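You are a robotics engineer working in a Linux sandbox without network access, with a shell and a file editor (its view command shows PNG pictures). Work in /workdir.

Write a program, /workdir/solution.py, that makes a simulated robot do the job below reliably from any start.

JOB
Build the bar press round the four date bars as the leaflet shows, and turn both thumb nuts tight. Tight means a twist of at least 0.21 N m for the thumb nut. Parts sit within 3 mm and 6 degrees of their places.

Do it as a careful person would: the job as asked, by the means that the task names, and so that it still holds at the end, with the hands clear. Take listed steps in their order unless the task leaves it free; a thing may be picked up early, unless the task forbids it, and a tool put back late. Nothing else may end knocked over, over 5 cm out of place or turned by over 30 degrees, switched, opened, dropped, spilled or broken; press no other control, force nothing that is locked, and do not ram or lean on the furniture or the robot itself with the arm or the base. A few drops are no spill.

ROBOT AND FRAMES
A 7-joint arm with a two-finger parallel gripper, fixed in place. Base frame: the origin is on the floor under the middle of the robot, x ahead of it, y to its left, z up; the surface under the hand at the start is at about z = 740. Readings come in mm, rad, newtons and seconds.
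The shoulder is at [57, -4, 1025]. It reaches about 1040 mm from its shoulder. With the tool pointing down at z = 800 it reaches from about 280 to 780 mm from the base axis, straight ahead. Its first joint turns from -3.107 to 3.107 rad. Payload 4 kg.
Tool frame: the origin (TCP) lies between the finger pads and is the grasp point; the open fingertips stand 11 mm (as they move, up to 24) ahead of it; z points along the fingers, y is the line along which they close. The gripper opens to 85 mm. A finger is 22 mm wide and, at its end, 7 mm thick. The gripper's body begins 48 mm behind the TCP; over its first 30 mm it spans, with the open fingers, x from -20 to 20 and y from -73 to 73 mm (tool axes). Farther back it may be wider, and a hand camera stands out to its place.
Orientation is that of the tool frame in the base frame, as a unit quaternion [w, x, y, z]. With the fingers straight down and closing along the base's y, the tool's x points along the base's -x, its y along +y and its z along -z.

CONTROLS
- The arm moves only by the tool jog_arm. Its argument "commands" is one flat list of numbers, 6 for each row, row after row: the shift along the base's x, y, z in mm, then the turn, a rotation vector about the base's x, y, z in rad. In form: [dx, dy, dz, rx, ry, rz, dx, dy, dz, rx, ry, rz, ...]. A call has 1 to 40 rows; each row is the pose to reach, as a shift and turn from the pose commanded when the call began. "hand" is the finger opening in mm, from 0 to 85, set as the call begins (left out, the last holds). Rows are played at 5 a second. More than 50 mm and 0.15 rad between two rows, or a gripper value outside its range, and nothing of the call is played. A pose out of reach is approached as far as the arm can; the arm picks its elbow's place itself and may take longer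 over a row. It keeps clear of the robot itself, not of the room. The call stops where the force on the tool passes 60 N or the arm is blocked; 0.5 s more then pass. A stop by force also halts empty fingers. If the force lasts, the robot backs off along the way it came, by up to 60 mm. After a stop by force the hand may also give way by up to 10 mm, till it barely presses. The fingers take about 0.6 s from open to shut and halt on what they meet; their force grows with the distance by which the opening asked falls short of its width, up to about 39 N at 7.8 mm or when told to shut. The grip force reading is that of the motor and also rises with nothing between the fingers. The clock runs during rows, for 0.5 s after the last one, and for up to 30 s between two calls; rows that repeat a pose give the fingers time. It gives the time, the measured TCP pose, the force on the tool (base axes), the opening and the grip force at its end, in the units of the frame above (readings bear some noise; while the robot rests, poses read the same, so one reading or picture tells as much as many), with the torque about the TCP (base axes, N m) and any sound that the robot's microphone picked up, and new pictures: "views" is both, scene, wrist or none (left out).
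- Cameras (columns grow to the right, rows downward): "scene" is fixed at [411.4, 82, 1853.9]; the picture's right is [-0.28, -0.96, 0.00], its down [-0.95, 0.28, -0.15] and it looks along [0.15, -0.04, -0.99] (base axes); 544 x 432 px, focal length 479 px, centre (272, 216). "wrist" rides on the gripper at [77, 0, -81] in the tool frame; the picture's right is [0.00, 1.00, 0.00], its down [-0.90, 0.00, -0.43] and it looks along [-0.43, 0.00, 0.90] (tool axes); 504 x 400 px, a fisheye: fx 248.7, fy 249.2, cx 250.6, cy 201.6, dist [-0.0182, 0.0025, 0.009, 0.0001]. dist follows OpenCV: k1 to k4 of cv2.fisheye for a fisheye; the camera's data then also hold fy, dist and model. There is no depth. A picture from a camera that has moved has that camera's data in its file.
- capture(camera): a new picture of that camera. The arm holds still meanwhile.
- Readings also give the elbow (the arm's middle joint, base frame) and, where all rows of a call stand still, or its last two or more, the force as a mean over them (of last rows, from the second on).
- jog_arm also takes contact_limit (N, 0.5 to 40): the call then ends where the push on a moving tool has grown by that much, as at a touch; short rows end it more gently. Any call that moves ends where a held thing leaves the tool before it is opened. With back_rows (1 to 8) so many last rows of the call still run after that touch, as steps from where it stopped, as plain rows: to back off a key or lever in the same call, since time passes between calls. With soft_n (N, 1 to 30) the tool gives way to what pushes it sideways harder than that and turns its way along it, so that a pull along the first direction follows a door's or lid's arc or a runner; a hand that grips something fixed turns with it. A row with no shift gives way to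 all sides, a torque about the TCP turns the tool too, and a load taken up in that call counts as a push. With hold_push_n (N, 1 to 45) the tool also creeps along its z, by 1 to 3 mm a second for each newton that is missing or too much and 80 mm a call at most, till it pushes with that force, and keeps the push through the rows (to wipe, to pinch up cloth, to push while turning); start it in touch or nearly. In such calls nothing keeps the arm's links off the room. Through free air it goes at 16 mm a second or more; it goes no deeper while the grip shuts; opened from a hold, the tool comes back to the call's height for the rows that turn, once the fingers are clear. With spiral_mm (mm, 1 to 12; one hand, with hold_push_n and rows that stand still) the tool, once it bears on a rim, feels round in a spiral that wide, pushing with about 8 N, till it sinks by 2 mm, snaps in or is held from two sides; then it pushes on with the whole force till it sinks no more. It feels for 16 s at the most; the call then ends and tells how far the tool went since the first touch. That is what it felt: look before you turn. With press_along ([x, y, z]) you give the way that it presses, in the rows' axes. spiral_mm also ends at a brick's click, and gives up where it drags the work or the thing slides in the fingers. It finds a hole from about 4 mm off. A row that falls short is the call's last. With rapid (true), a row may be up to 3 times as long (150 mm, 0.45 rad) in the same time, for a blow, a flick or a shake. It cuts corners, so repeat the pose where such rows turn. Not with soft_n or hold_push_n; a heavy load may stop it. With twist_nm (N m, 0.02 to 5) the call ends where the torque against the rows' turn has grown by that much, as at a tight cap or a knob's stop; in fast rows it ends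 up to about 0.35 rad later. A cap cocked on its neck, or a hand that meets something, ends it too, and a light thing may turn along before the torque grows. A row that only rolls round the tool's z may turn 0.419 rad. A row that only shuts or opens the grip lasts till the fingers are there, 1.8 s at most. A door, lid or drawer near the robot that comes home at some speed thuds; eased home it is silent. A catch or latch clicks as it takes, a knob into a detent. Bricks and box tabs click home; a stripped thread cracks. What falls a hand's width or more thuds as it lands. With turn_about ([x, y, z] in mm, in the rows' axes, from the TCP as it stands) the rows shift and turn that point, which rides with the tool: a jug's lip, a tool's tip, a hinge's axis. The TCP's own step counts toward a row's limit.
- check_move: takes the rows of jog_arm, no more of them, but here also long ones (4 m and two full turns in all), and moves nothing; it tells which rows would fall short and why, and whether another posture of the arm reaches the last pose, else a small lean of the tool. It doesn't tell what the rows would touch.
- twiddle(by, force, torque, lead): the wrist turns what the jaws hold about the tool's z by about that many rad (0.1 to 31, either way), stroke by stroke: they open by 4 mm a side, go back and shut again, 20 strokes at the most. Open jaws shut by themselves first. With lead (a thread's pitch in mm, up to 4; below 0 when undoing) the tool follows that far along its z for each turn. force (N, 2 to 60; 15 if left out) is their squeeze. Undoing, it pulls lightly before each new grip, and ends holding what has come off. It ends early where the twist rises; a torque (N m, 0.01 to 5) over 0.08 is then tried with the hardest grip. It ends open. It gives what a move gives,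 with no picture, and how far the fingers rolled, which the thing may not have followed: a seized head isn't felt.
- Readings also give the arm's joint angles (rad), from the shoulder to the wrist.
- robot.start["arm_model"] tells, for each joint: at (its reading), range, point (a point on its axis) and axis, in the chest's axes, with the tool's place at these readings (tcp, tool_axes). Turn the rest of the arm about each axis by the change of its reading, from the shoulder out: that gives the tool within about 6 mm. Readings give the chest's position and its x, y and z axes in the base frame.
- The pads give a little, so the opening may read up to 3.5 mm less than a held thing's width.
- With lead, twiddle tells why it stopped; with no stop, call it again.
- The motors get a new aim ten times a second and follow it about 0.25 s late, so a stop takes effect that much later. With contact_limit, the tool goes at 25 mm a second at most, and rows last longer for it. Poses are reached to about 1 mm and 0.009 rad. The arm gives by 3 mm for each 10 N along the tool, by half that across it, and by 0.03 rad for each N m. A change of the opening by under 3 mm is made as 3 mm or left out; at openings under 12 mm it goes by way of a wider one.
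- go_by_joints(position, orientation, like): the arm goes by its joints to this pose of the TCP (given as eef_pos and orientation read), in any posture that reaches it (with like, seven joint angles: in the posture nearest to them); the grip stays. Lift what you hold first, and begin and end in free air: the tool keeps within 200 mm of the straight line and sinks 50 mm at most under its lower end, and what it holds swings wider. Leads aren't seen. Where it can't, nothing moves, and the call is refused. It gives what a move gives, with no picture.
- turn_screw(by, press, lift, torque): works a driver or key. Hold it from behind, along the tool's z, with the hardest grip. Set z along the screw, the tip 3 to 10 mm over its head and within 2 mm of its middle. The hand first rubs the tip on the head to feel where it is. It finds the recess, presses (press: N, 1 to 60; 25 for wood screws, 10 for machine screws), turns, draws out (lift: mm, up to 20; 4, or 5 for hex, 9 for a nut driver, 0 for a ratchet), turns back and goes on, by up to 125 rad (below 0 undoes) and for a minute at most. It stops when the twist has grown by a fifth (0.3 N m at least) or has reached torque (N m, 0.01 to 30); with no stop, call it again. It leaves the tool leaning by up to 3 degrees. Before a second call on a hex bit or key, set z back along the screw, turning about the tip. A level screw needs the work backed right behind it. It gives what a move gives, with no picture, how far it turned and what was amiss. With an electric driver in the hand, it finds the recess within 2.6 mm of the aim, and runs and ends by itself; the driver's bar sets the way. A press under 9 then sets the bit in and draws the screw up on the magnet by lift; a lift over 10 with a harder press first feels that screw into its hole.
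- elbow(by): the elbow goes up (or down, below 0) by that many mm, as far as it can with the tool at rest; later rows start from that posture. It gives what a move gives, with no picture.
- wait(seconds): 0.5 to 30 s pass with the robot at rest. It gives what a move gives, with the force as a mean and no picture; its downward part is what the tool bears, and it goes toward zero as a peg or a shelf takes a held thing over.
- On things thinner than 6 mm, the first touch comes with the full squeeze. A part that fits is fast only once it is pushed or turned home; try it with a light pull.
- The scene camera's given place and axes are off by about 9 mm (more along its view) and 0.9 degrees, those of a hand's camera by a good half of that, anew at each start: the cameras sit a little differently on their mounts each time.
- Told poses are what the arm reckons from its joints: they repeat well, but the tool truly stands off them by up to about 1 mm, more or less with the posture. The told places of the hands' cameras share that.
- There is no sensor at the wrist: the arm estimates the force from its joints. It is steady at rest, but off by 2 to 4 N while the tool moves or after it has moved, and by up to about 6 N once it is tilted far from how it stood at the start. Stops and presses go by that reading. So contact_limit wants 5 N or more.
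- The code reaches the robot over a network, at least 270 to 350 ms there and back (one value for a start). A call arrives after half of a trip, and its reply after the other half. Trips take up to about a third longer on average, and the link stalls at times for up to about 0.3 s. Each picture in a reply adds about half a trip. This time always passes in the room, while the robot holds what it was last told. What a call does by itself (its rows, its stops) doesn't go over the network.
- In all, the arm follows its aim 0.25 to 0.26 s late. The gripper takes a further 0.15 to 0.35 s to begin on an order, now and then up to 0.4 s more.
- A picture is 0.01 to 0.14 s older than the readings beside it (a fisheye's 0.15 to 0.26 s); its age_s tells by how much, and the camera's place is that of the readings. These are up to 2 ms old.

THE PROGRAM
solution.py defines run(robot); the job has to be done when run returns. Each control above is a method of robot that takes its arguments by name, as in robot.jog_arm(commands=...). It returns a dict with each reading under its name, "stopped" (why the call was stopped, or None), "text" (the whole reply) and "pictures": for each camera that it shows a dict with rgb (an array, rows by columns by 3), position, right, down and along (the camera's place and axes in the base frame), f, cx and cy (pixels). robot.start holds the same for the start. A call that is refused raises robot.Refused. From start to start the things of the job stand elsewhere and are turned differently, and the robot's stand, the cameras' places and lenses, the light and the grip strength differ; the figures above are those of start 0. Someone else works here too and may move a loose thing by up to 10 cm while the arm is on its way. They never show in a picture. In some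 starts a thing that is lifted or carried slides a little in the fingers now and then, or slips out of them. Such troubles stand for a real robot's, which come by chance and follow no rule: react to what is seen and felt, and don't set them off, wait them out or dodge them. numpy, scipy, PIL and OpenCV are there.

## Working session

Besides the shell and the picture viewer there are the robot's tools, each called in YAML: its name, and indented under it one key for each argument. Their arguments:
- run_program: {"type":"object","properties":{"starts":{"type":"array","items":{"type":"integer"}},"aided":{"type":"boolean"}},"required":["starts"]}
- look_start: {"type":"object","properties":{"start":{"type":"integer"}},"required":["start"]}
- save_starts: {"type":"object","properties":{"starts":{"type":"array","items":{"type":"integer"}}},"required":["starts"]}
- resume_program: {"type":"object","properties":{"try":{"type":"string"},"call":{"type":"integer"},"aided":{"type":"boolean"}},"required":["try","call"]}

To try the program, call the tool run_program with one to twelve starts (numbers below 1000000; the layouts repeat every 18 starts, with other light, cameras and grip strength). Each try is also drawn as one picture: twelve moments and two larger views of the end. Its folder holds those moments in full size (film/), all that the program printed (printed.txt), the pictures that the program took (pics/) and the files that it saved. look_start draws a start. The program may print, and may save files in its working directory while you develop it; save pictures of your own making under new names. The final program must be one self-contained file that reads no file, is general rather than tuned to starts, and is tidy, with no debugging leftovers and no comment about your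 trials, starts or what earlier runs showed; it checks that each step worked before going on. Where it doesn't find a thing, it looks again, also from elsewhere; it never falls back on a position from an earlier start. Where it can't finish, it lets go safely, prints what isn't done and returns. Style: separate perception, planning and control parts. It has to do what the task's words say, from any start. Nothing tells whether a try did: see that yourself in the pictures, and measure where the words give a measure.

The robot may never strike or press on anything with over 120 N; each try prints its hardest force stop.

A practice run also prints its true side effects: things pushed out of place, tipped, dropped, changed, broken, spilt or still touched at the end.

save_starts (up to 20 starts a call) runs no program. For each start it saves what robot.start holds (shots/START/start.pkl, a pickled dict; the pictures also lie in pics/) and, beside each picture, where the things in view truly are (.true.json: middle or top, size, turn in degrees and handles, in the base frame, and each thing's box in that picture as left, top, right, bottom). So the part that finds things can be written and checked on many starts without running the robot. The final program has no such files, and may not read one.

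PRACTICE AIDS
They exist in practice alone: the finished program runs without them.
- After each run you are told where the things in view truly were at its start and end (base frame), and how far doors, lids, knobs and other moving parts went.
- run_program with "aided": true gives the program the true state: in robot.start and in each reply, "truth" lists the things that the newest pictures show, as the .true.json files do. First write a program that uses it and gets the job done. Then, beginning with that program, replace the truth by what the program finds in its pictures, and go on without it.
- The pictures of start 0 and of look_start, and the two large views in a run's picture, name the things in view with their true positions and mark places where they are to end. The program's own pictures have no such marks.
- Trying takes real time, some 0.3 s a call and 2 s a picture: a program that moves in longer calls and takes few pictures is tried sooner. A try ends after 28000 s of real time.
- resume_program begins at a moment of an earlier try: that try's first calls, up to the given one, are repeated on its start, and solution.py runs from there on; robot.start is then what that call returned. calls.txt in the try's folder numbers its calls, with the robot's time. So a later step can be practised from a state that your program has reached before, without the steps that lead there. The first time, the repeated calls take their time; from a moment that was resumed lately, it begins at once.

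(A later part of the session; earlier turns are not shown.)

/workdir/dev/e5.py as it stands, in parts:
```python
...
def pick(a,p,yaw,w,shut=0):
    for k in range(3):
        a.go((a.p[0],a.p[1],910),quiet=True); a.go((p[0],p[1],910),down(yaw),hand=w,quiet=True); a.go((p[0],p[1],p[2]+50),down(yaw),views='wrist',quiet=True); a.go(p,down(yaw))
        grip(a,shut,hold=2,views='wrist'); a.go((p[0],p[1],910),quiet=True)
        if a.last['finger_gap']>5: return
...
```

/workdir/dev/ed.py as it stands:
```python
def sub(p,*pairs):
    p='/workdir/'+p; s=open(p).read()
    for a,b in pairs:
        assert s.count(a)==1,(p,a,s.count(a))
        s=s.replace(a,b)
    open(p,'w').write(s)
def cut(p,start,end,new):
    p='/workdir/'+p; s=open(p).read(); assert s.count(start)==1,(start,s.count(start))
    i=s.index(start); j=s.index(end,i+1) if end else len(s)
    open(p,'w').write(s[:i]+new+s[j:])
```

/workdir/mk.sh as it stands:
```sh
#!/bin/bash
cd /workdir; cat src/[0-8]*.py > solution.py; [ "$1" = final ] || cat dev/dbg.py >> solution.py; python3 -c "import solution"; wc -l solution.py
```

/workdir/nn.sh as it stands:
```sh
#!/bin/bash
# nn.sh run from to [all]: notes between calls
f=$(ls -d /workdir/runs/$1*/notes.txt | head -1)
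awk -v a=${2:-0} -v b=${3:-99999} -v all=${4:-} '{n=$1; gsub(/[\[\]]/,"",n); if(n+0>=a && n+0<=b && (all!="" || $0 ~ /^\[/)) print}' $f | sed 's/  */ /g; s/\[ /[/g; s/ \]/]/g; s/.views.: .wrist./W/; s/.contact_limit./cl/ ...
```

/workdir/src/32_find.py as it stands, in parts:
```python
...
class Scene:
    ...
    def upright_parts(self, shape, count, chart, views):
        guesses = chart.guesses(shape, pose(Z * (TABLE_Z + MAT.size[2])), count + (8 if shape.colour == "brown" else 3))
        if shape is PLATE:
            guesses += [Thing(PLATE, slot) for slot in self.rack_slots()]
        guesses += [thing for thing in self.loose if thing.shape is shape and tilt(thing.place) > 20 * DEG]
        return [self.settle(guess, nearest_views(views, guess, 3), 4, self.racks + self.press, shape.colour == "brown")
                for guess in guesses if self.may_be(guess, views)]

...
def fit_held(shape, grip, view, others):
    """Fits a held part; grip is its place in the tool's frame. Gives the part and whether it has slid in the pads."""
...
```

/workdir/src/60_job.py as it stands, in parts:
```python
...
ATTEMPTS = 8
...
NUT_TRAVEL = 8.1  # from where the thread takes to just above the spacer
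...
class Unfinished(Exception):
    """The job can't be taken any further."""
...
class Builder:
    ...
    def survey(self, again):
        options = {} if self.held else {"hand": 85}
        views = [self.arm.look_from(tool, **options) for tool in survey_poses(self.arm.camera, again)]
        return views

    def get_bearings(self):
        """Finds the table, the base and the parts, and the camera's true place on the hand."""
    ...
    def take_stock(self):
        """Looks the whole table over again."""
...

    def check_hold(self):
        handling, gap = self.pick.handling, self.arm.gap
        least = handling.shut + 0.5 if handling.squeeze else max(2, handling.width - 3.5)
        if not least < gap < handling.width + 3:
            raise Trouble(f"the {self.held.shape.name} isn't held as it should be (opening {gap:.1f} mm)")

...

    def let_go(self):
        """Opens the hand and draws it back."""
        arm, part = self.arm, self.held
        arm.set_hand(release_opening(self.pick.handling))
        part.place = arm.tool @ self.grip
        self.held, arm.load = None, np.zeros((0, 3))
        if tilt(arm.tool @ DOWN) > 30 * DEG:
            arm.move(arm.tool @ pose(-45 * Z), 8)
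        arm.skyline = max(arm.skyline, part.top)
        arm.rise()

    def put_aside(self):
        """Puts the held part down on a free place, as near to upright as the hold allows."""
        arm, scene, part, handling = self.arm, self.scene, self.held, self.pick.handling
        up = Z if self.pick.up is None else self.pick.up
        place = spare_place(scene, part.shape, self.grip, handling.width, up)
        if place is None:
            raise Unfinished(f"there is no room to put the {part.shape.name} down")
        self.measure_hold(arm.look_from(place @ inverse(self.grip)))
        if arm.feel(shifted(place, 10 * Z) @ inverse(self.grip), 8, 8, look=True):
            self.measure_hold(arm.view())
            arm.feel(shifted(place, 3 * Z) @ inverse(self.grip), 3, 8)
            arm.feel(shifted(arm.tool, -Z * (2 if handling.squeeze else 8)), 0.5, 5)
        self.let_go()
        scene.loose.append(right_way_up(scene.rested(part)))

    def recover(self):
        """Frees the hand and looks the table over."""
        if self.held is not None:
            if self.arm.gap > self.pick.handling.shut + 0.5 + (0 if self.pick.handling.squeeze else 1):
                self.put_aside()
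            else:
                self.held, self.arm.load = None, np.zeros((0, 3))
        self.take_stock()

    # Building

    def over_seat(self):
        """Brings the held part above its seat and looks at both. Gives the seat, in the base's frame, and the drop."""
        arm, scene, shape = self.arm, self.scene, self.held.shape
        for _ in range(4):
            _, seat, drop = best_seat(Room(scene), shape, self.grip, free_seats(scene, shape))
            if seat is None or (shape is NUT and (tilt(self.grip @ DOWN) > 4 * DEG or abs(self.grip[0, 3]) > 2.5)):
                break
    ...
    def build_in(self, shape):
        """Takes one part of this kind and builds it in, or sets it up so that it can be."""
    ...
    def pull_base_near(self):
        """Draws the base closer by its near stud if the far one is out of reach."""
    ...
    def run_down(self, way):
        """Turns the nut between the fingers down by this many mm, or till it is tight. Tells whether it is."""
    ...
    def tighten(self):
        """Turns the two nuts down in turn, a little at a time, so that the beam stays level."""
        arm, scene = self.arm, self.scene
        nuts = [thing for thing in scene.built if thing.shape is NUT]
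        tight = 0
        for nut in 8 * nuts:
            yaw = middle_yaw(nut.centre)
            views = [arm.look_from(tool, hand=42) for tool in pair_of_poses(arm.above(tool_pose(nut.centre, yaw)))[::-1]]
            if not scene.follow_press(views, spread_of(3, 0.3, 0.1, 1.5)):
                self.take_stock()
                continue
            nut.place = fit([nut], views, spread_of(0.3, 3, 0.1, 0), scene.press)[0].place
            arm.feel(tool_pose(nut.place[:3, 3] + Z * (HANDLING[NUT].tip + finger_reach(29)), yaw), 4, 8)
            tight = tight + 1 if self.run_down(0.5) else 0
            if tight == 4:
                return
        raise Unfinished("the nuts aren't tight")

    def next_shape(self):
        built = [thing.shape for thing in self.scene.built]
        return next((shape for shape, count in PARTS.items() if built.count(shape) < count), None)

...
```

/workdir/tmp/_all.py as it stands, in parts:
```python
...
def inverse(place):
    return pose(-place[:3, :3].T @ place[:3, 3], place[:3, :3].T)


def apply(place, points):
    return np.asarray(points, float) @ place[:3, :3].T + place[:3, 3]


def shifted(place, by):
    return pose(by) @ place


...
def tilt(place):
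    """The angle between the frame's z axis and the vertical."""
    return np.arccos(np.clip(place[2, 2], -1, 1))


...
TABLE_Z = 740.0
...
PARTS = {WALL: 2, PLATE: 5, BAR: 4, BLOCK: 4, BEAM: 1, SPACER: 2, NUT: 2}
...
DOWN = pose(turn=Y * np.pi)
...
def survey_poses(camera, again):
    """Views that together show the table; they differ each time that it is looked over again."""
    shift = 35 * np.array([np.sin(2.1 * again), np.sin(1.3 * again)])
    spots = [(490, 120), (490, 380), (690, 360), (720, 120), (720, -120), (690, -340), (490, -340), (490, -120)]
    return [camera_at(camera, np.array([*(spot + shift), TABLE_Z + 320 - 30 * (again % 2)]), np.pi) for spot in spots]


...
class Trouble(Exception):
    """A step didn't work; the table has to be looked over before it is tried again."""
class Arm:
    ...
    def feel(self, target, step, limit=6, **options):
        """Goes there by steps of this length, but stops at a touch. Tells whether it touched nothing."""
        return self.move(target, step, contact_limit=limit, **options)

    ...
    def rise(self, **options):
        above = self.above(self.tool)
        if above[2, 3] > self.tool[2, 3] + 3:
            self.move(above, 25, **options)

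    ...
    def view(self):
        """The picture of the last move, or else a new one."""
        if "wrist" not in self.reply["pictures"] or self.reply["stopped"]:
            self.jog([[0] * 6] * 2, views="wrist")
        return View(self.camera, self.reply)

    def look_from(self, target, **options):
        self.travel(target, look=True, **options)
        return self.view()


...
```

```bash
cd /workdir/dev; cat > e1.py <<'E'
from ed import *
sub('src/32_find.py',
 ('count + (8 if shape.colour == "brown" else 3))','count + 8)'))
cut('src/60_job.py','    def check_hold(self):','    def let_go(self):','''    def holds_something(self):
        return self.arm.gap > self.pick.handling.shut + (0.5 if self.pick.handling.squeeze else 1.5)

    def check_hold(self):
        if not (self.holds_something() and -3.5 < self.arm.gap - self.pick.handling.width < 3):
            raise Trouble(f"the {self.held.shape.name} isn't held as it should be (opening {self.arm.gap:.1f} mm)")

    def refit_hold(self, view):
        """Fits the held part in the view. Tells whether it shows there, and whether it has slid in the fingers."""
        fitted, slid = fit_held(self.held.shape, self.pick.grip, view, self.scene.press)
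        if fitted.score < 0.3:
            return False, False
        self.grip = inverse(view.tool) @ fitted.place
        self.held.place, self.arm.load = fitted.place, apply(self.grip, self.held.shape.skin)
        if slid:
            self.pick.grip = self.grip
        return True, slid

    def measure_hold(self, view):
        """Makes sure that the part is still held, and how. Tells whether it has slid in the fingers."""
        self.check_hold()
        shows, slid = self.refit_hold(view)
        if not shows:
            raise Trouble(f"the {self.held.shape.name} doesn't show in the hand")
        return slid

    def forget_hold(self):
        self.held, self.arm.load = None, np.zeros((0, 3))

''')
sub('src/60_job.py',
('''        self.held, arm.load = None, np.zeros((0, 3))
        if tilt(arm.tool @ DOWN)''','''        self.forget_hold()
        if tilt(arm.tool @ DOWN)'''),
('''        self.held, arm.load = None, np.zeros((0, 3))
        self.run_down(NUT_TRAVEL)''','''        self.forget_hold()
        self.run_down(NUT_TRAVEL)'''),
('''        self.measure_hold(arm.look_from(place @ inverse(self.grip)))
        if arm.feel(shifted(place, 10 * Z) @ inverse(self.grip), 8, 8, look=True):
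            self.measure_hold(arm.view())
            arm.feel(shifted(place, 3 * Z) @ inverse(self.grip), 3, 8)
            arm.feel(shifted(arm.tool, -Z * (2 if handling.squeeze else 8)), 0.5, 5)
        self.let_go()
''','''        self.refit_hold(arm.look_from(place @ inverse(self.grip)))
        if self.holds_something() and arm.feel(shifted(place, 10 * Z) @ inverse(self.grip), 8, 8, look=True):
            self.refit_hold(arm.view())
            if arm.feel(shifted(place, 3 * Z) @ inverse(self.grip), 3, 8):
                arm.feel(shifted(arm.tool, -Z * (2 if handling.squeeze else 8)), 0.5, 5)
        if not self.holds_something():
            raise Trouble(f"the {part.shape.name} has left the hand")
        self.let_go()
'''),
('''        options = {} if self.held else {"hand": 85}
        views = [self.arm.look_from(tool, **options) for tool in survey_poses(self.arm.camera, again)]
        return views
''','''        options = {} if self.held else {"hand": 85}
        return [self.arm.look_from(tool, **options) for tool in survey_poses(self.arm.camera, again)]
'''))
cut('src/60_job.py','    def recover(self):','    # Building','''    def free_hand(self):
        if self.held and self.holds_something():
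            self.put_aside()
        self.forget_hold()

    def withdraw(self):
        """Leaves the hand empty and clear of everything."""
        try:
            self.free_hand()
        except (Trouble, Unfinished):
            if self.holds_something():
                self.arm.feel(shifted(self.arm.tool, -Z * (apply(self.arm.tool, self.arm.load)[:, 2].min() - TABLE_Z)), 5)
                self.let_go()
        self.arm.rise()

''')
cut('src/60_job.py','    def next_shape(self):',None,'''    # The whole job

    def missing(self):
        """The kinds of the parts that aren't built in yet, in the leaflet's order."""
        built = [thing.shape for thing in self.scene.built] if self.scene else []
        return [shape for shape, count in PARTS.items() for _ in range(count - built.count(shape))]

    def next_shape(self):
        return next(iter(self.missing()), None)

    def step(self, upset):
        """Takes the job one step further. Tells whether that was the last."""
        if upset:
            self.free_hand()
            self.take_stock()
        if not self.missing():
            return self.tighten()
        self.build_in(self.next_shape())
        return False

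    def build(self):
        self.get_bearings()
        self.pull_base_near()
        done = upset = False
        while not done:
            if self.setbacks >= ATTEMPTS:
                raise Unfinished("too many attempts have failed")
            before = len(self.missing())
            try:
                done, upset = self.step(upset), False
            except Trouble as trouble:
                print(f"{trouble}; looking again")
                upset = True
            self.setbacks = 0 if len(self.missing()) < before else self.setbacks + 1


def run(robot):
    builder = Builder(robot)
    try:
        builder.build()
        print("The press is built and both nuts are tight.")
    except (Unfinished, Trouble, robot.Refused) as reason:
        left = ", ".join(shape.name for shape in builder.missing()) or "nothing"
        print(f"Not finished: {reason}. The nuts aren't tight. Not built in: {left}.")
    builder.withdraw()
''')
sub('src/60_job.py',('''            if tight == 4:
                return
''','''            if tight == 4:
                return True
'''))
E
python3 e1.py; cd ..; ./mk.sh
```

```text
1930 solution.py
```

run_program:
  starts: [36,37,46,45,48,38,51,43]
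  aided: true

```text
start 36: the program ran to its end; ended at 10 s after 3 calls; force stops 0; side effects: none; picture: runs/016_start36/film.png
truly, at the start (base frame, mm): press base middle [671.0, 44.0, 791.0], turned 167.0 degrees; grooved wall middle [741.0, 320.0, 762.0], turned -90.0 degrees; grooved wall middle [788.0, 320.0, 762.0], turned 90.0 degrees; parting plate middle [658.0, 408.0, 764.0], turned -90.0 degrees; parting plate middle [658.0, 364.0, 764.0], turned -90.0 degrees; parting plate middle [658.0, 320.0, 764.0], turned -90.0 degrees; parting plate middle [658.0, 276.0, 764.0], turned -90.0 degrees; parting plate middle [658.0, 232.0, 764.0], turned -90.0 degrees; date bar middle [548.0, 443.0, 758.0], turned -55.0 degrees; pressing block middle [537.0, -181.0, 765.0], turned -86.0 degrees; date bar middle [545.0, 348.0, 758.0], turned -90.0 degrees; pressing block middle [541.0, -239.0, 765.0], turned -86.0 degrees; date bar middle [545.0, 292.0, 758.0], turned -90.0 degrees; pressing block middle [491.0, -286.0, 765.0], turned -87.0 degrees; date bar middle [545.0, 236.0, 758.0], turned -90.0 degrees; pressing block middle [578.0, -401.0, 763.0], turned 109.0 degrees
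truly, at the end (base frame, mm): press base middle [671.0, 44.0, 791.0], turned 167.0 degrees; grooved wall middle [741.0, 320.0, 762.0], turned -90.0 degrees; grooved wall middle [788.0, 320.0, 762.0], turned 90.0 degrees; parting plate middle [658.0, 408.0, 764.0], turned -90.0 degrees; parting plate middle [658.0, 364.0, 764.0], turned -90.0 degrees; parting plate middle [658.0, 320.0, 764.0], turned -90.0 degrees; parting plate middle [658.0, 276.0, 764.0], turned -90.0 degrees; parting plate middle [658.0, 232.0, 764.0], turned -90.0 degrees; date bar middle [548.0, 443.0, 758.0], turned -55.0 degrees; pressing block middle [537.0, -181.0, 765.0], turned -86.0 degrees; date bar middle [545.0, 348.0, 758.0], turned -90.0 degrees; pressing block middle [541.0, -239.0, 765.0], turned -86.0 degrees; date bar middle [545.0, 292.0, 758.0], turned -90.0 degrees; pressing block middle [491.0, -286.0, 765.0], turned -87.0 degrees; date bar middle [545.0, 236.0, 758.0], turned -90.0 degrees; pressing block middle [578.0, -401.0, 763.0], turned 109.0 degrees
Not finished: the arm didn't get there: None. The nuts aren't tight. Not built in: wall, wall, plate, plate, plate, plate, plate, bar, bar, bar, bar, block, block, block, block, beam, spacer, spacer, nut, nut.
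calls 4 pics 3 robot s 10.1 real 11 cpu 1

start 37: the program ran to its end; ended at 1582 s after 436 calls; force stops 0; side effects: none; picture: runs/016_start37/film.png
truly, at the start (base frame, mm): press base middle [672.0, 34.0, 791.0], turned -22.0 degrees; grooved wall middle [741.0, 370.0, 762.0], turned -90.0 degrees; grooved wall middle [788.0, 370.0, 762.0], turned 90.0 degrees; parting plate middle [658.0, 458.0, 764.0], turned -90.0 degrees; parting plate middle [658.0, 414.0, 764.0], turned -90.0 degrees; parting plate middle [658.0, 370.0, 764.0], turned -90.0 degrees; parting plate middle [658.0, 326.0, 764.0], turned -90.0 degrees; parting plate middle [658.0, 282.0, 764.0], turned -90.0 degrees; date bar middle [531.0, 518.0, 755.0], turned 122.0 degrees; pressing block middle [548.0, -133.0, 765.0], turned -90.0 degrees; date bar middle [545.0, 398.0, 758.0], turned -90.0 degrees; pressing block middle [548.0, -191.0, 765.0], turned -90.0 degrees; date bar middle [562.0, 308.0, 758.0], turned 156.0 degrees; pressing block middle [548.0, -249.0, 765.0], turned -90.0 degrees; date bar middle [706.0, 505.0, 755.0], turned -81.0 degrees; pressing block middle [510.0, -331.0, 765.0], turned 52.0 degrees
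truly, at the end (base frame, mm): press base middle [661.0, 36.0, 791.0], turned -20.0 degrees; grooved wall middle [678.0, 81.0, 765.0], turned 160.0 degrees; grooved wall middle [645.0, -10.0, 765.0], turned -20.0 degrees; parting plate middle [596.0, 60.0, 767.0], turned -20.0 degrees; parting plate middle [728.0, 12.0, 767.0], turned -20.0 degrees; parting plate middle [695.0, 24.0, 767.0], turned -20.0 degrees; parting plate middle [662.0, 36.0, 767.0], turned -20.0 degrees; parting plate middle [628.0, 48.0, 767.0], turned -20.0 degrees; pressing block middle [612.0, 55.0, 788.0], turned -20.0 degrees; pressing block middle [679.0, 30.0, 788.0], turned -20.0 degrees; pressing block middle [711.0, 18.0, 788.0], turned -20.0 degrees; pressing block middle [646.0, 42.0, 788.0], turned 160.0 degrees; press bridge middle [661.0, 35.0, 812.0], turned -21.0 degrees; spacer collar middle [762.0, -1.0, 826.0], turned 164.0 degrees; thumb nut middle [763.0, -2.0, 841.0], turned 9.0 degrees; press leaflet middle [955.0, 99.0, 873.0], turned -98.0 degrees
the arm didn't get there: stopped in row 12: the held thing left the tool; the commanded pose is now the measured one; looking again
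The press is built and both nuts are tight.
calls 437 pics 198 robot s 1582.0 real 2165 cpu 113

start 46: the program ran to its end; ended at 2214 s after 619 calls; force stops 0; side effects: none; picture: runs/016_start46/film.png
truly, at the start (base frame, mm): press base middle [646.0, 128.0, 791.0], turned 3.0 degrees; grooved wall middle [741.0, 370.0, 762.0], turned -90.0 degrees; grooved wall middle [788.0, 370.0, 762.0], turned 90.0 degrees; parting plate middle [658.0, 458.0, 764.0], turned -90.0 degrees; parting plate middle [658.0, 414.0, 764.0], turned -90.0 degrees; parting plate middle [658.0, 370.0, 764.0], turned -90.0 degrees; parting plate middle [658.0, 326.0, 764.0], turned -90.0 degrees; parting plate middle [658.0, 282.0, 764.0], turned -90.0 degrees; date bar middle [545.0, 454.0, 758.0], turned -90.0 degrees; pressing block middle [548.0, -133.0, 765.0], turned -90.0 degrees; date bar middle [545.0, 398.0, 758.0], turned -90.0 degrees; pressing block middle [531.0, -225.0, 765.0], turned -2.0 degrees; date bar middle [529.0, 522.0, 753.0], turned -87.0 degrees; pressing block middle [540.0, -344.0, 765.0], turned 179.0 degrees; date bar middle [545.0, 286.0, 758.0], turned -90.0 degrees; pressing block middle [597.0, -322.0, 765.0], turned 18.0 degrees
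truly, at the end (base frame, mm): press base middle [640.0, 127.0, 791.0], turned 3.0 degrees; grooved wall middle [637.0, 175.0, 765.0], turned -177.0 degrees; grooved wall middle [642.0, 79.0, 765.0], turned 3.0 degrees; parting plate middle [570.0, 124.0, 767.0], turned 3.0 degrees; parting plate middle [710.0, 131.0, 767.0], turned 3.0 degrees; parting plate middle [675.0, 128.0, 767.0], turned 3.0 degrees; parting plate middle [640.0, 127.0, 767.0], turned 3.0 degrees; parting plate middle [605.0, 126.0, 767.0], turned 3.0 degrees; pressing block middle [621.0, 126.0, 788.0], turned 3.0 degrees; pressing block middle [587.0, 125.0, 788.0], turned -177.0 degrees; pressing block middle [657.0, 128.0, 788.0], turned 3.0 degrees; pressing block middle [693.0, 129.0, 788.0], turned -177.0 degrees; press bridge middle [639.0, 126.0, 812.0], turned -177.0 degrees; spacer collar middle [748.0, 132.0, 826.0], turned -142.0 degrees; spacer collar middle [531.0, 121.0, 825.0], turned 63.0 degrees; thumb nut middle [748.0, 133.0, 840.0], turned -7.0 degrees
the wall isn't held as it should be (opening 0.0 mm); looking again
the plate doesn't go in; looking again
the arm didn't get there: stopped in row 13: the held thing left the tool; the commanded pose is now the measured one; looking again
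the block was moved; looking again
the block doesn't go in; looking again
The press is built and both nuts are tight.
calls 620 pics 291 robot s 2214.0 real 2950 cpu 259

start 45: the program ran to its end; ended at 2302 s after 614 calls; force stops 0; side effects: none; picture: runs/016_start45/film.png
truly, at the start (base frame, mm): press base middle [636.0, 20.0, 791.0], turned -10.0 degrees; grooved wall middle [691.0, 320.0, 762.0], turned -90.0 degrees; grooved wall middle [732.0, 289.0, 762.0], turned -89.0 degrees; parting plate middle [608.0, 408.0, 764.0], turned -90.0 degrees; parting plate middle [608.0, 364.0, 764.0], turned -90.0 degrees; parting plate middle [608.0, 320.0, 764.0], turned -90.0 degrees; parting plate middle [608.0, 276.0, 764.0], turned -90.0 degrees; parting plate middle [608.0, 232.0, 764.0], turned -90.0 degrees; date bar middle [511.0, 420.0, 758.0], turned 53.0 degrees; pressing block middle [684.0, -183.0, 765.0], turned 94.0 degrees; date bar middle [495.0, 348.0, 758.0], turned -90.0 degrees; pressing block middle [498.0, -241.0, 765.0], turned -90.0 degrees; date bar middle [495.0, 292.0, 758.0], turned -90.0 degrees; pressing block middle [498.0, -299.0, 765.0], turned -90.0 degrees; date bar middle [495.0, 236.0, 758.0], turned -90.0 degrees; pressing block middle [474.0, -394.0, 765.0], turned 175.0 degrees
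truly, at the end (base frame, mm): press base middle [636.0, 20.0, 791.0], turned -9.0 degrees; grooved wall middle [644.0, 68.0, 765.0], turned 171.0 degrees; grooved wall middle [628.0, -28.0, 765.0], turned -9.0 degrees; parting plate middle [706.0, 9.0, 767.0], turned 171.0 degrees; parting plate middle [567.0, 31.0, 767.0], turned -9.0 degrees; parting plate middle [671.0, 13.0, 767.0], turned -9.0 degrees; parting plate middle [636.0, 20.0, 767.0], turned -9.0 degrees; parting plate middle [602.0, 26.0, 767.0], turned -9.0 degrees; pressing block middle [687.0, 12.0, 788.0], turned 171.0 degrees; pressing block middle [584.0, 28.0, 788.0], turned -9.0 degrees; pressing block middle [618.0, 24.0, 788.0], turned -9.0 degrees; pressing block middle [653.0, 17.0, 788.0], turned -10.0 degrees; press bridge middle [636.0, 21.0, 812.0], turned -9.0 degrees; spacer collar middle [742.0, 3.0, 826.0], turned -91.0 degrees; thumb nut middle [530.0, 38.0, 839.0], turned -97.0 degrees; thumb nut middle [527.0, -402.0, 752.0], turned 4.0 degrees
the plate isn't held as it should be (opening 0.0 mm); looking again
there is no way to take the plate; looking again
there is no way to take the plate; looking again
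there is no way to take the plate; looking again
there is no way to take the plate; looking again
the block isn't held as it should be (opening 0.0 mm); looking again
the arm didn't get there: stopped in row 8: the arm was blocked (forearm on something outside); the commanded pose is now the measured one; looking again
the arm didn't get there: stopped in row 8: the arm was blocked; the commanded pose is now the measured one; looking again
the arm didn't get there: stopped in row 9: the arm was blocked; the commanded pose is now the measured one; looking again
the arm didn't get there: stopped in row 9: the arm was blocked; the commanded pose is now the measured one; looking again
the arm didn't get there: stopped in row 9: the arm was blocked (forearm on something outside); the commanded pose is now the measured one; looking again
the arm didn't get there: stopped in row 9: the arm was blocked; the commanded pose is now the measured one; looking again
the arm didn't get there: stopped in row 9: the arm was blocked; the commanded pose is now the measured one; looking again
the arm didn't get there: stopped in row 9: the arm was blocked; the commanded pose is now the measured one; looking again
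Not finished: too many attempts have failed. The nuts aren't tight. Not built in: nut.
calls 615 pics 350 robot s 2302.1 real 2850 cpu 579

start 48: the program ran to its end; ended at 1525 s after 427 calls; force stops 0; side effects: date bar broken; picture: runs/016_start48/film.png
truly, at the start (base frame, mm): press base middle [524.0, 113.0, 791.0], turned 161.0 degrees; grooved wall middle [641.0, 420.0, 762.0], turned -90.0 degrees; grooved wall middle [688.0, 420.0, 762.0], turned 90.0 degrees; parting plate middle [558.0, 508.0, 764.0], turned -90.0 degrees; parting plate middle [558.0, 464.0, 764.0], turned -90.0 degrees; parting plate middle [558.0, 420.0, 764.0], turned -90.0 degrees; parting plate middle [558.0, 376.0, 764.0], turned -90.0 degrees; parting plate middle [558.0, 332.0, 764.0], turned -90.0 degrees; date bar middle [445.0, 504.0, 758.0], turned -90.0 degrees; pressing block middle [433.0, -100.0, 765.0], turned -78.0 degrees; date bar middle [445.0, 448.0, 758.0], turned -90.0 degrees; pressing block middle [445.0, -156.0, 765.0], turned -78.0 degrees; date bar middle [631.0, 564.0, 754.0], turned 97.0 degrees; pressing block middle [457.0, -213.0, 765.0], turned -78.0 degrees; date bar middle [440.0, 391.0, 758.0], turned -109.0 degrees; pressing block middle [497.0, -290.0, 765.0], turned 24.0 degrees
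truly, at the end (base frame, mm): press base middle [524.0, 113.0, 791.0], turned 161.0 degrees; grooved wall middle [539.0, 159.0, 765.0], turned 161.0 degrees; grooved wall middle [509.0, 67.0, 765.0], turned -19.0 degrees; parting plate middle [591.0, 92.0, 767.0], turned -19.0 degrees; parting plate middle [458.0, 135.0, 767.0], turned -19.0 degrees; parting plate middle [558.0, 103.0, 767.0], turned -19.0 degrees; parting plate middle [524.0, 113.0, 767.0], turned -19.0 degrees; parting plate middle [491.0, 125.0, 767.0], turned -19.0 degrees; date bar middle [540.0, 108.0, 761.0], turned -18.0 degrees; pressing block middle [433.0, -100.0, 765.0], turned -78.0 degrees; date bar middle [508.0, 119.0, 761.0], turned -19.0 degrees; pressing block middle [445.0, -156.0, 765.0], turned -78.0 degrees; date bar middle [573.0, 97.0, 761.0], turned 159.0 degrees; pressing block middle [457.0, -213.0, 765.0], turned -78.0 degrees; date bar middle [437.0, 387.0, 758.0], turned -110.0 degrees; pressing block middle [497.0, -290.0, 765.0], turned 24.0 degrees
the bar isn't held as it should be (opening 23.9 mm); looking again
the bar isn't held as it should be (opening 24.3 mm); looking again
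the bar isn't held as it should be (opening 24.3 mm); looking again
the bar isn't held as it should be (opening 24.3 mm); looking again
the bar isn't held as it should be (opening 24.3 mm); looking again
the bar isn't held as it should be (opening 24.3 mm); looking again
the bar isn't held as it should be (opening 23.9 mm); looking again
the bar isn't held as it should be (opening 23.9 mm); looking again
the bar isn't held as it should be (opening 23.9 mm); looking again
the bar isn't held as it should be (opening 24.3 mm); looking again
the bar isn't held as it should be (opening 24.3 mm); looking again
the bar isn't held as it should be (opening 23.9 mm); looking again
the bar isn't held as it should be (opening 24.3 mm); looking again
the bar isn't held as it should be (opening 24.3 mm); looking again
Not finished: too many attempts have failed. The nuts aren't tight. Not built in: bar, block, block, block, block, beam, spacer, spacer, nut, nut.
calls 428 pics 269 robot s 1525.2 real 1805 cpu 407

start 38: the program ran to its end; ended at 1523 s after 454 calls; force stops 0; side effects: none; picture: runs/016_start38/film.png
truly, at the start (base frame, mm): press base middle [468.0, 94.0, 791.0], turned -150.0 degrees; grooved wall middle [591.0, 370.0, 762.0], turned -90.0 degrees; grooved wall middle [638.0, 370.0, 762.0], turned 90.0 degrees; parting plate middle [508.0, 458.0, 764.0], turned -90.0 degrees; parting plate middle [508.0, 414.0, 764.0], turned -90.0 degrees; parting plate middle [508.0, 370.0, 764.0], turned -90.0 degrees; parting plate middle [508.0, 326.0, 764.0], turned -90.0 degrees; parting plate middle [508.0, 282.0, 764.0], turned -90.0 degrees; date bar middle [410.0, 422.0, 758.0], turned -89.0 degrees; pressing block middle [398.0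, -133.0, 765.0], turned -90.0 degrees; date bar middle [471.0, 520.0, 750.0], turned 103.0 degrees; pressing block middle [398.0, -191.0, 765.0], turned -90.0 degrees; date bar middle [395.0, 342.0, 758.0], turned -90.0 degrees; pressing block middle [420.0, -246.0, 765.0], turned 89.0 degrees; date bar middle [395.0, 286.0, 758.0], turned -90.0 degrees; pressing block middle [385.0, -340.0, 765.0], turned -177.0 degrees
truly, at the end (base frame, mm): press base middle [468.0, 94.0, 791.0], turned -150.0 degrees; grooved wall middle [444.0, 136.0, 765.0], turned -151.0 degrees; grooved wall middle [492.0, 52.0, 765.0], turned 30.0 degrees; parting plate middle [529.0, 128.0, 767.0], turned -150.0 degrees; parting plate middle [407.0, 59.0, 767.0], turned -150.0 degrees; parting plate middle [499.0, 111.0, 767.0], turned -150.0 degrees; parting plate middle [468.0, 94.0, 767.0], turned -150.0 degrees; parting plate middle [438.0, 76.0, 767.0], turned -151.0 degrees; pressing block middle [423.0, 68.0, 788.0], turned -150.0 degrees; pressing block middle [452.0, 85.0, 788.0], turned -151.0 degrees; pressing block middle [483.0, 102.0, 788.0], turned 30.0 degrees; pressing block middle [513.0, 120.0, 792.0], turned -150.0 degrees; press bridge middle [469.0, 93.0, 815.0], turned 30.0 degrees; spacer collar middle [374.0, 40.0, 826.0], turned -21.0 degrees; spacer collar middle [514.0, -351.0, 751.0], turned -5.0 degrees; thumb nut middle [450.0, -327.0, 756.0], turned -178.0 degrees
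the plate isn't held as it should be (opening 0.0 mm); looking again
the block doesn't sit in its place; looking again
the arm didn't get there: stopped in row 9: the arm was blocked; the commanded pose is now the measured one; looking again
the arm didn't get there: stopped in row 7: the arm was blocked; the commanded pose is now the measured one; looking again
the arm didn't get there: stopped in row 10: the arm was blocked; the commanded pose is now the measured one; looking again
the arm didn't get there: stopped in row 8: the arm was blocked; the commanded pose is now the measured one; looking again
the arm didn't get there: stopped in row 9: the arm was blocked (forearm on something outside); the commanded pose is now the measured one; looking again
the arm didn't get there: stopped in row 8: the arm was blocked (forearm on something outside); the commanded pose is now the measured one; looking again
the arm didn't get there: stopped in row 8: the arm was blocked; the commanded pose is now the measured one; looking again
the arm didn't get there: stopped in row 8: the arm was blocked; the commanded pose is now the measured one; looking again
Not finished: too many attempts have failed. The nuts aren't tight. Not built in: spacer, nut, nut.
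calls 455 pics 264 robot s 1522.4 real 1850 cpu 369

start 51: the program ran to its end; ended at 1384 s after 397 calls; force stops 0; side effects: none; picture: runs/016_start51/film.png
truly, at the start (base frame, mm): press base middle [540.0, -62.0, 791.0], turned 111.0 degrees; grooved wall middle [641.0, 220.0, 762.0], turned -90.0 degrees; grooved wall middle [688.0, 220.0, 762.0], turned 90.0 degrees; parting plate middle [558.0, 308.0, 764.0], turned -90.0 degrees; parting plate middle [558.0, 264.0, 764.0], turned -90.0 degrees; parting plate middle [558.0, 220.0, 764.0], turned -90.0 degrees; parting plate middle [558.0, 176.0, 764.0], turned -90.0 degrees; parting plate middle [558.0, 132.0, 764.0], turned -90.0 degrees; date bar middle [620.0, 367.0, 754.0], turned -68.0 degrees; pressing block middle [418.0, -530.0, 761.0], turned 62.0 degrees; date bar middle [427.0, 276.0, 758.0], turned 169.0 degrees; pressing block middle [409.0, -332.0, 765.0], turned -121.0 degrees; date bar middle [445.0, 192.0, 758.0], turned -90.0 degrees; pressing block middle [417.0, -407.0, 765.0], turned -90.0 degrees; date bar middle [445.0, 136.0, 758.0], turned -90.0 degrees; pressing block middle [449.0, -465.0, 765.0], turned -90.0 degrees
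truly, at the end (base frame, mm): press base middle [540.0, -62.0, 791.0], turned 111.0 degrees; grooved wall middle [586.0, -45.0, 765.0], turned 111.0 degrees; grooved wall middle [496.0, -79.0, 765.0], turned -70.0 degrees; parting plate middle [566.0, -128.0, 767.0], turned -69.0 degrees; parting plate middle [517.0, 3.0, 767.0], turned -70.0 degrees; parting plate middle [554.0, -95.0, 767.0], turned -69.0 degrees; parting plate middle [541.0, -62.0, 767.0], turned -69.0 degrees; parting plate middle [528.0, -29.0, 767.0], turned -69.0 degrees; date bar middle [560.0, -114.0, 761.0], turned -69.0 degrees; pressing block middle [418.0, -530.0, 761.0], turned 63.0 degrees; pressing block middle [523.0, -13.0, 788.0], turned -70.0 degrees; pressing block middle [548.0, -78.0, 788.0], turned -69.0 degrees; pressing block middle [535.0, -46.0, 788.0], turned -69.0 degrees; press bridge middle [540.0, -62.0, 813.0], turned -70.0 degrees; spacer collar middle [577.0, -164.0, 829.0], turned 88.0 degrees; thumb nut middle [502.0, 39.0, 839.0], turned 119.0 degrees
The press is built and both nuts are tight.
calls 398 pics 176 robot s 1384.0 real 1966 cpu 84

start 43: the program ran to its end; ended at 1768 s after 466 calls; force stops 0; side effects: none; picture: runs/016_start43/film.png
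truly, at the start (base frame, mm): press base middle [509.0, 77.0, 791.0], turned -101.0 degrees; grooved wall middle [637.0, 367.0, 762.0], turned -91.0 degrees; grooved wall middle [684.0, 367.0, 762.0], turned 89.0 degrees; parting plate middle [555.0, 456.0, 764.0], turned -91.0 degrees; parting plate middle [555.0, 412.0, 764.0], turned -91.0 degrees; parting plate middle [554.0, 368.0, 764.0], turned -91.0 degrees; parting plate middle [554.0, 324.0, 764.0], turned -91.0 degrees; parting plate middle [553.0, 280.0, 764.0], turned -91.0 degrees; date bar middle [502.0, 508.0, 754.0], turned 89.0 degrees; pressing block middle [389.0, -142.0, 764.0], turned 85.0 degrees; date bar middle [627.0, 501.0, 756.0], turned 76.0 degrees; pressing block middle [453.0, -235.0, 765.0], turned 168.0 degrees; date bar middle [441.0, 342.0, 758.0], turned -91.0 degrees; pressing block middle [389.0, -332.0, 764.0], turned 111.0 degrees; date bar middle [440.0, 286.0, 758.0], turned -91.0 degrees; pressing block middle [483.0, -330.0, 765.0], turned -42.0 degrees
truly, at the end (base frame, mm): press base middle [508.0, 77.0, 791.0], turned -101.0 degrees; grooved wall middle [461.0, 86.0, 765.0], turned -101.0 degrees; grooved wall middle [556.0, 68.0, 765.0], turned 79.0 degrees; parting plate middle [522.0, 146.0, 767.0], turned -101.0 degrees; parting plate middle [494.0, 9.0, 767.0], turned -101.0 degrees; parting plate middle [516.0, 111.0, 767.0], turned -101.0 degrees; parting plate middle [508.0, 77.0, 767.0], turned -101.0 degrees; parting plate middle [503.0, 43.0, 767.0], turned -101.0 degrees; pressing block middle [498.0, 27.0, 788.0], turned 79.0 degrees; pressing block middle [461.0, -193.0, 765.0], turned -177.0 degrees; date bar middle [512.0, 93.0, 761.0],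 turned -102.0 degrees; pressing block middle [519.0, 130.0, 788.0], turned 79.0 degrees; date bar middle [506.0, 59.0, 761.0], turned -100.0 degrees; pressing block middle [483.0, -330.0, 765.0], turned -42.0 degrees; press bridge middle [508.0, 78.0, 812.0], turned 80.0 degrees; spacer collar middle [489.0, -29.0, 825.0], turned -69.0 degrees
the plate isn't held as it should be (opening 0.0 mm); looking again
the arm didn't get there: stopped in row 5: the held thing left the tool; the commanded pose is now the measured one; looking again
the arm didn't get there: stopped in row 6: the held thing left the tool; the commanded pose is now the measured one; looking again
the arm didn't get there: stopped in row 6: the held thing left the tool; the commanded pose is now the measured one; looking again
The press is built and both nuts are tight.
calls 467 pics 229 robot s 1767.4 real 2434 cpu 242
```

```bash
cd /workdir; ls runs | grep 016; W=260 ./nn.sh 016_start36 0 10 a; echo; W=260 ./nn.sh 016_start45 560 615 a | tail -42 | head -30
```

```text
016_start36
016_start37
016_start38
016_start43
016_start45
016_start46
016_start48
016_start51
 1 jog 4s [-29.46 88.51 -53.48] {'hand': 85} -> [430.0, 70.1, 1009.3] l[-0.1 -0.06] y-114.7 F[1.2, -2.2, 0.9] g85.1/0.1 q7 0.627 
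 2 jog 7s [-16.34 50.55 -30.45] {W, 'hand': 85} -> [413.9, 121.0, 978.9] l[-0.11 -0.] y-179.8 F[2.2, -2.8, -0.9] g85.1/0.1 q7 -0.543 
 3 jog 10s [-0.24 259.65 -0.05] {W, 'hand': 85} -> [415.2, 300.4, 979.6] l[0.34 -0.12] y179.5 F[1.3, -2.3, -2.3] g85.1/0.0 q7 -1.506 
[3] TROUBLE the arm didn't get there: None

 588 jog 2158s [50.59 19.41 1.99] {'hand': np.float64(42.4)} -> [510.6, -424.6, 886.9] l[13.69 0.01] y105.8 F[1.3, -1.5, -2.4] g42.5/0.0 q7 -0.656 stopped in row 9: the arm was blocked; the commanded pose is now the measured one 
[588] TROUBLE the arm didn't get there: stopped in row 9: the arm was blocked; the commanded pose is now the measured one
 589 jog 2162s [-96.43 581.24 91.7] {W, 'hand': 85} -> [413.7, 156.0, 978.5] l[-0. 0.23] y-179.9 F[0.5, -1.3, -1.8] g85.2/0.1 q7 -0.848 
 590 jog 2165s [0.47 260.64 0.1] {W, 'hand': 85} -> [414.7, 416.2, 978.3] l[-0.12 -0.46] y179.9 F[2.3, -0.7, -1.5] g85.2/0.1 q7 -1.26 
 591 jog 2168s [204.92 -15.66 -4.36] {W, 'hand': 85} -> [619.6, 400.7, 973.9] l[2.76 -3.55] y-179.9 F[1.3, -1.5, -3.2] g85.2/0.0 q7 -0.803 
 592 jog 2171s [24.57 -244.06 4.7] {W, 'hand': 85} -> [643.4, 156.4, 978.9] l[0.34 -0.23] y179.8 F[1.0, -3.7, -2.7] g85.2/0.1 q7 -0.592 
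 593 jog 2173s [0.77 -239.76 -0.3] {W, 'hand': 85} -> [645.2, -83.4, 978.3] l[-0.11 0.23] y-180.0 F[0.6, -1.4, -3.3] g85.2/0.1 q7 -0.218 
 594 jog 2176s [-31.03 -219.96 0.3] {W, 'hand': 85} -> [613.6, -303.0, 979.1] l[-0.23 -0.] y180.0 F[1.4, -1.7, -1.0] g85.2/0.1 q7 0.215 
 595 jog 2179s [-199.43 -0.36 -0.5] {W, 'hand': 85} -> [414.4, -302.9, 978.1] l[-0.11 -0.] y180.0 F[1.5, -1.4, -2.0] g85.2/0.0 q7 0.209 
 596 jog 2182s [-0.23 219.54 0.5] {W, 'hand': 85} -> [413.7, -83.8, 979.2] l[-0.11 0.11] y-180.0 F[1.8, -2.1, -2.2] g85.2/0.1 q7 -0.209 
 597 jog 2191s [221.81 103.96 -95.51] {W} -> [635.5, 20.4, 882.5] l[0.01 0.16] y-99.2 F[1.7, -1.5, -1.2] g85.2/0.1 q7 0.806 
 598 jog 2193s [-9.67 -59.45 1.19] {W} -> [625.9, -39.6, 884.7] l[0.01 0.16] y-99.3 F[2.2, -0.6, -1.1] g85.2/0.1 q7 0.888 
[598] press True moved [-0.08 -0.29 0.81] base 635.4 19.9 791.6 y170.6 t0.2 s0.64
[598] fallen 
[598] loose 1 [401.5 -542.] [815.5 503.5] mat 598.2 320.0 743.8 y-0.0 t0.0 s0.62; mat 597.8 -269.6 743.9 y-0.1 t0.0 s0.73; rack 608.2 320.2 753.2 y90.0 t0.0 s0.66; base 635.4 19.9 791.6 y170.6 t0.2 s0.64; wall 643.9 67.2 765.4 y170.5 t0.2 s0.81; wall 628.3 -27
[598] ===== nut
 599 jog 2224s [-71.1 -307.96 -0.76] {W, 'hand': 60} -> [554.8, -348.3, 883.9] l[-0.25 -0.03] y139.3 F[2.0, -1.0, -1.9] g60.5/0.2 q7 -0.457 
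 600 jog 2226s [-78.38 -90.12 0.04] {W, 'hand': 60} -> [476.3, -437.7, 883.3] l[-0.19 -0.17] y139.3 F[2.2, -1.6, -2.1] g60.5/0.0 q7 -0.265 
[600] settle nut 526.9 -402.2 752.2 y6.8 t46.5 s0.80 | ?
[600] plan cost 10.8 open 43 at [0.22 1.55 8.07] lean 26.0 tool lean 20.0 25.01025405882295 [0. 0. 1.] 0.1s
 601 jog 2229s [50.9 19.91 3.05] {'hand': np.float64(43.0)} -> [513.4, -421.4, 888.7] l[14.35 -0.17] y104.9 F[2.2, -1.8, -2.6] g43.1/0.0 q7 -0.7 stopped in row 9: the arm was blocked; the commanded pose is now the measured one 
[601] TROUBLE the arm didn't get there: stopped in row 9: the arm was blocked; the commanded pose is now the measured one
 602 jog 2234s [-70.8 554.26 59.9] {W, 'hand': 85} -> [443.1, 132.8, 948.6] l[-0.23 0.12] y179.8 F[2.1, -2.0, -3.0] g85.2/0.1 q7 -0.866 
 603 jog 2237s [-0.5 260.06 0.] {W, 'hand': 85} -> [442.4, 393.0, 948.5] l[-0.11 0.11] y-179.8 F[0.6, 0.5, -1.9] g85.2/0.0 q7 -1.225 
 604 jog 2239s [205.85 -16.52 -4.75] {W, 'hand': 85} -> [648.5, 376.8, 944.2] l[2.63 -3.9] y179.8 F[1.9, -1.4, -2.8] g85.2/0.0 q7 -0.766 
 605 jog 2242s [24.1 -243.94 4.4] {W, 'hand': 85} -> [672.6, 132.2, 948.6] l[0.23 0.23] y-179.7 F[1.9, -1.6, -3.5] g85.2/0.1 q7 -0.524 
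 606 jog 2245s [-0. -239.34 0.] {W, 'hand': 85} -> [672.5, -107.0, 948.8] l[-0.23 -0.34] y179.9 F[0.3, -1.3, -2.4] g85.2/0.0 q7 -0.18 
 607 jog 2247s [-29.9 -220.14 -0.2] {W, 'hand': 85} -> [642.3, -327.4, 948.3] l[-0. -0.23] y179.9 F[2.5, -2.0, -2.2] g85.2/0.1 q7 0.286 
 608 jog 2250s [-199.7 0.26 0.3] {W, 'hand': 85} -> [442.8, -326.2, 948.9] l[0.12 0.23] y179.8 F[1.7, -1.7, -2.0] g85.2/0.0 q7 0.185 
 609 jog 2253s [-0.2 219.06 -0.3] {W, 'hand': 85} -> [442.6, -107.5, 948.5] l[0.11 0.23] y-179.8 F[2.6, -0.1, -0.4] g85.2/0.0 q7 -0.265 
```

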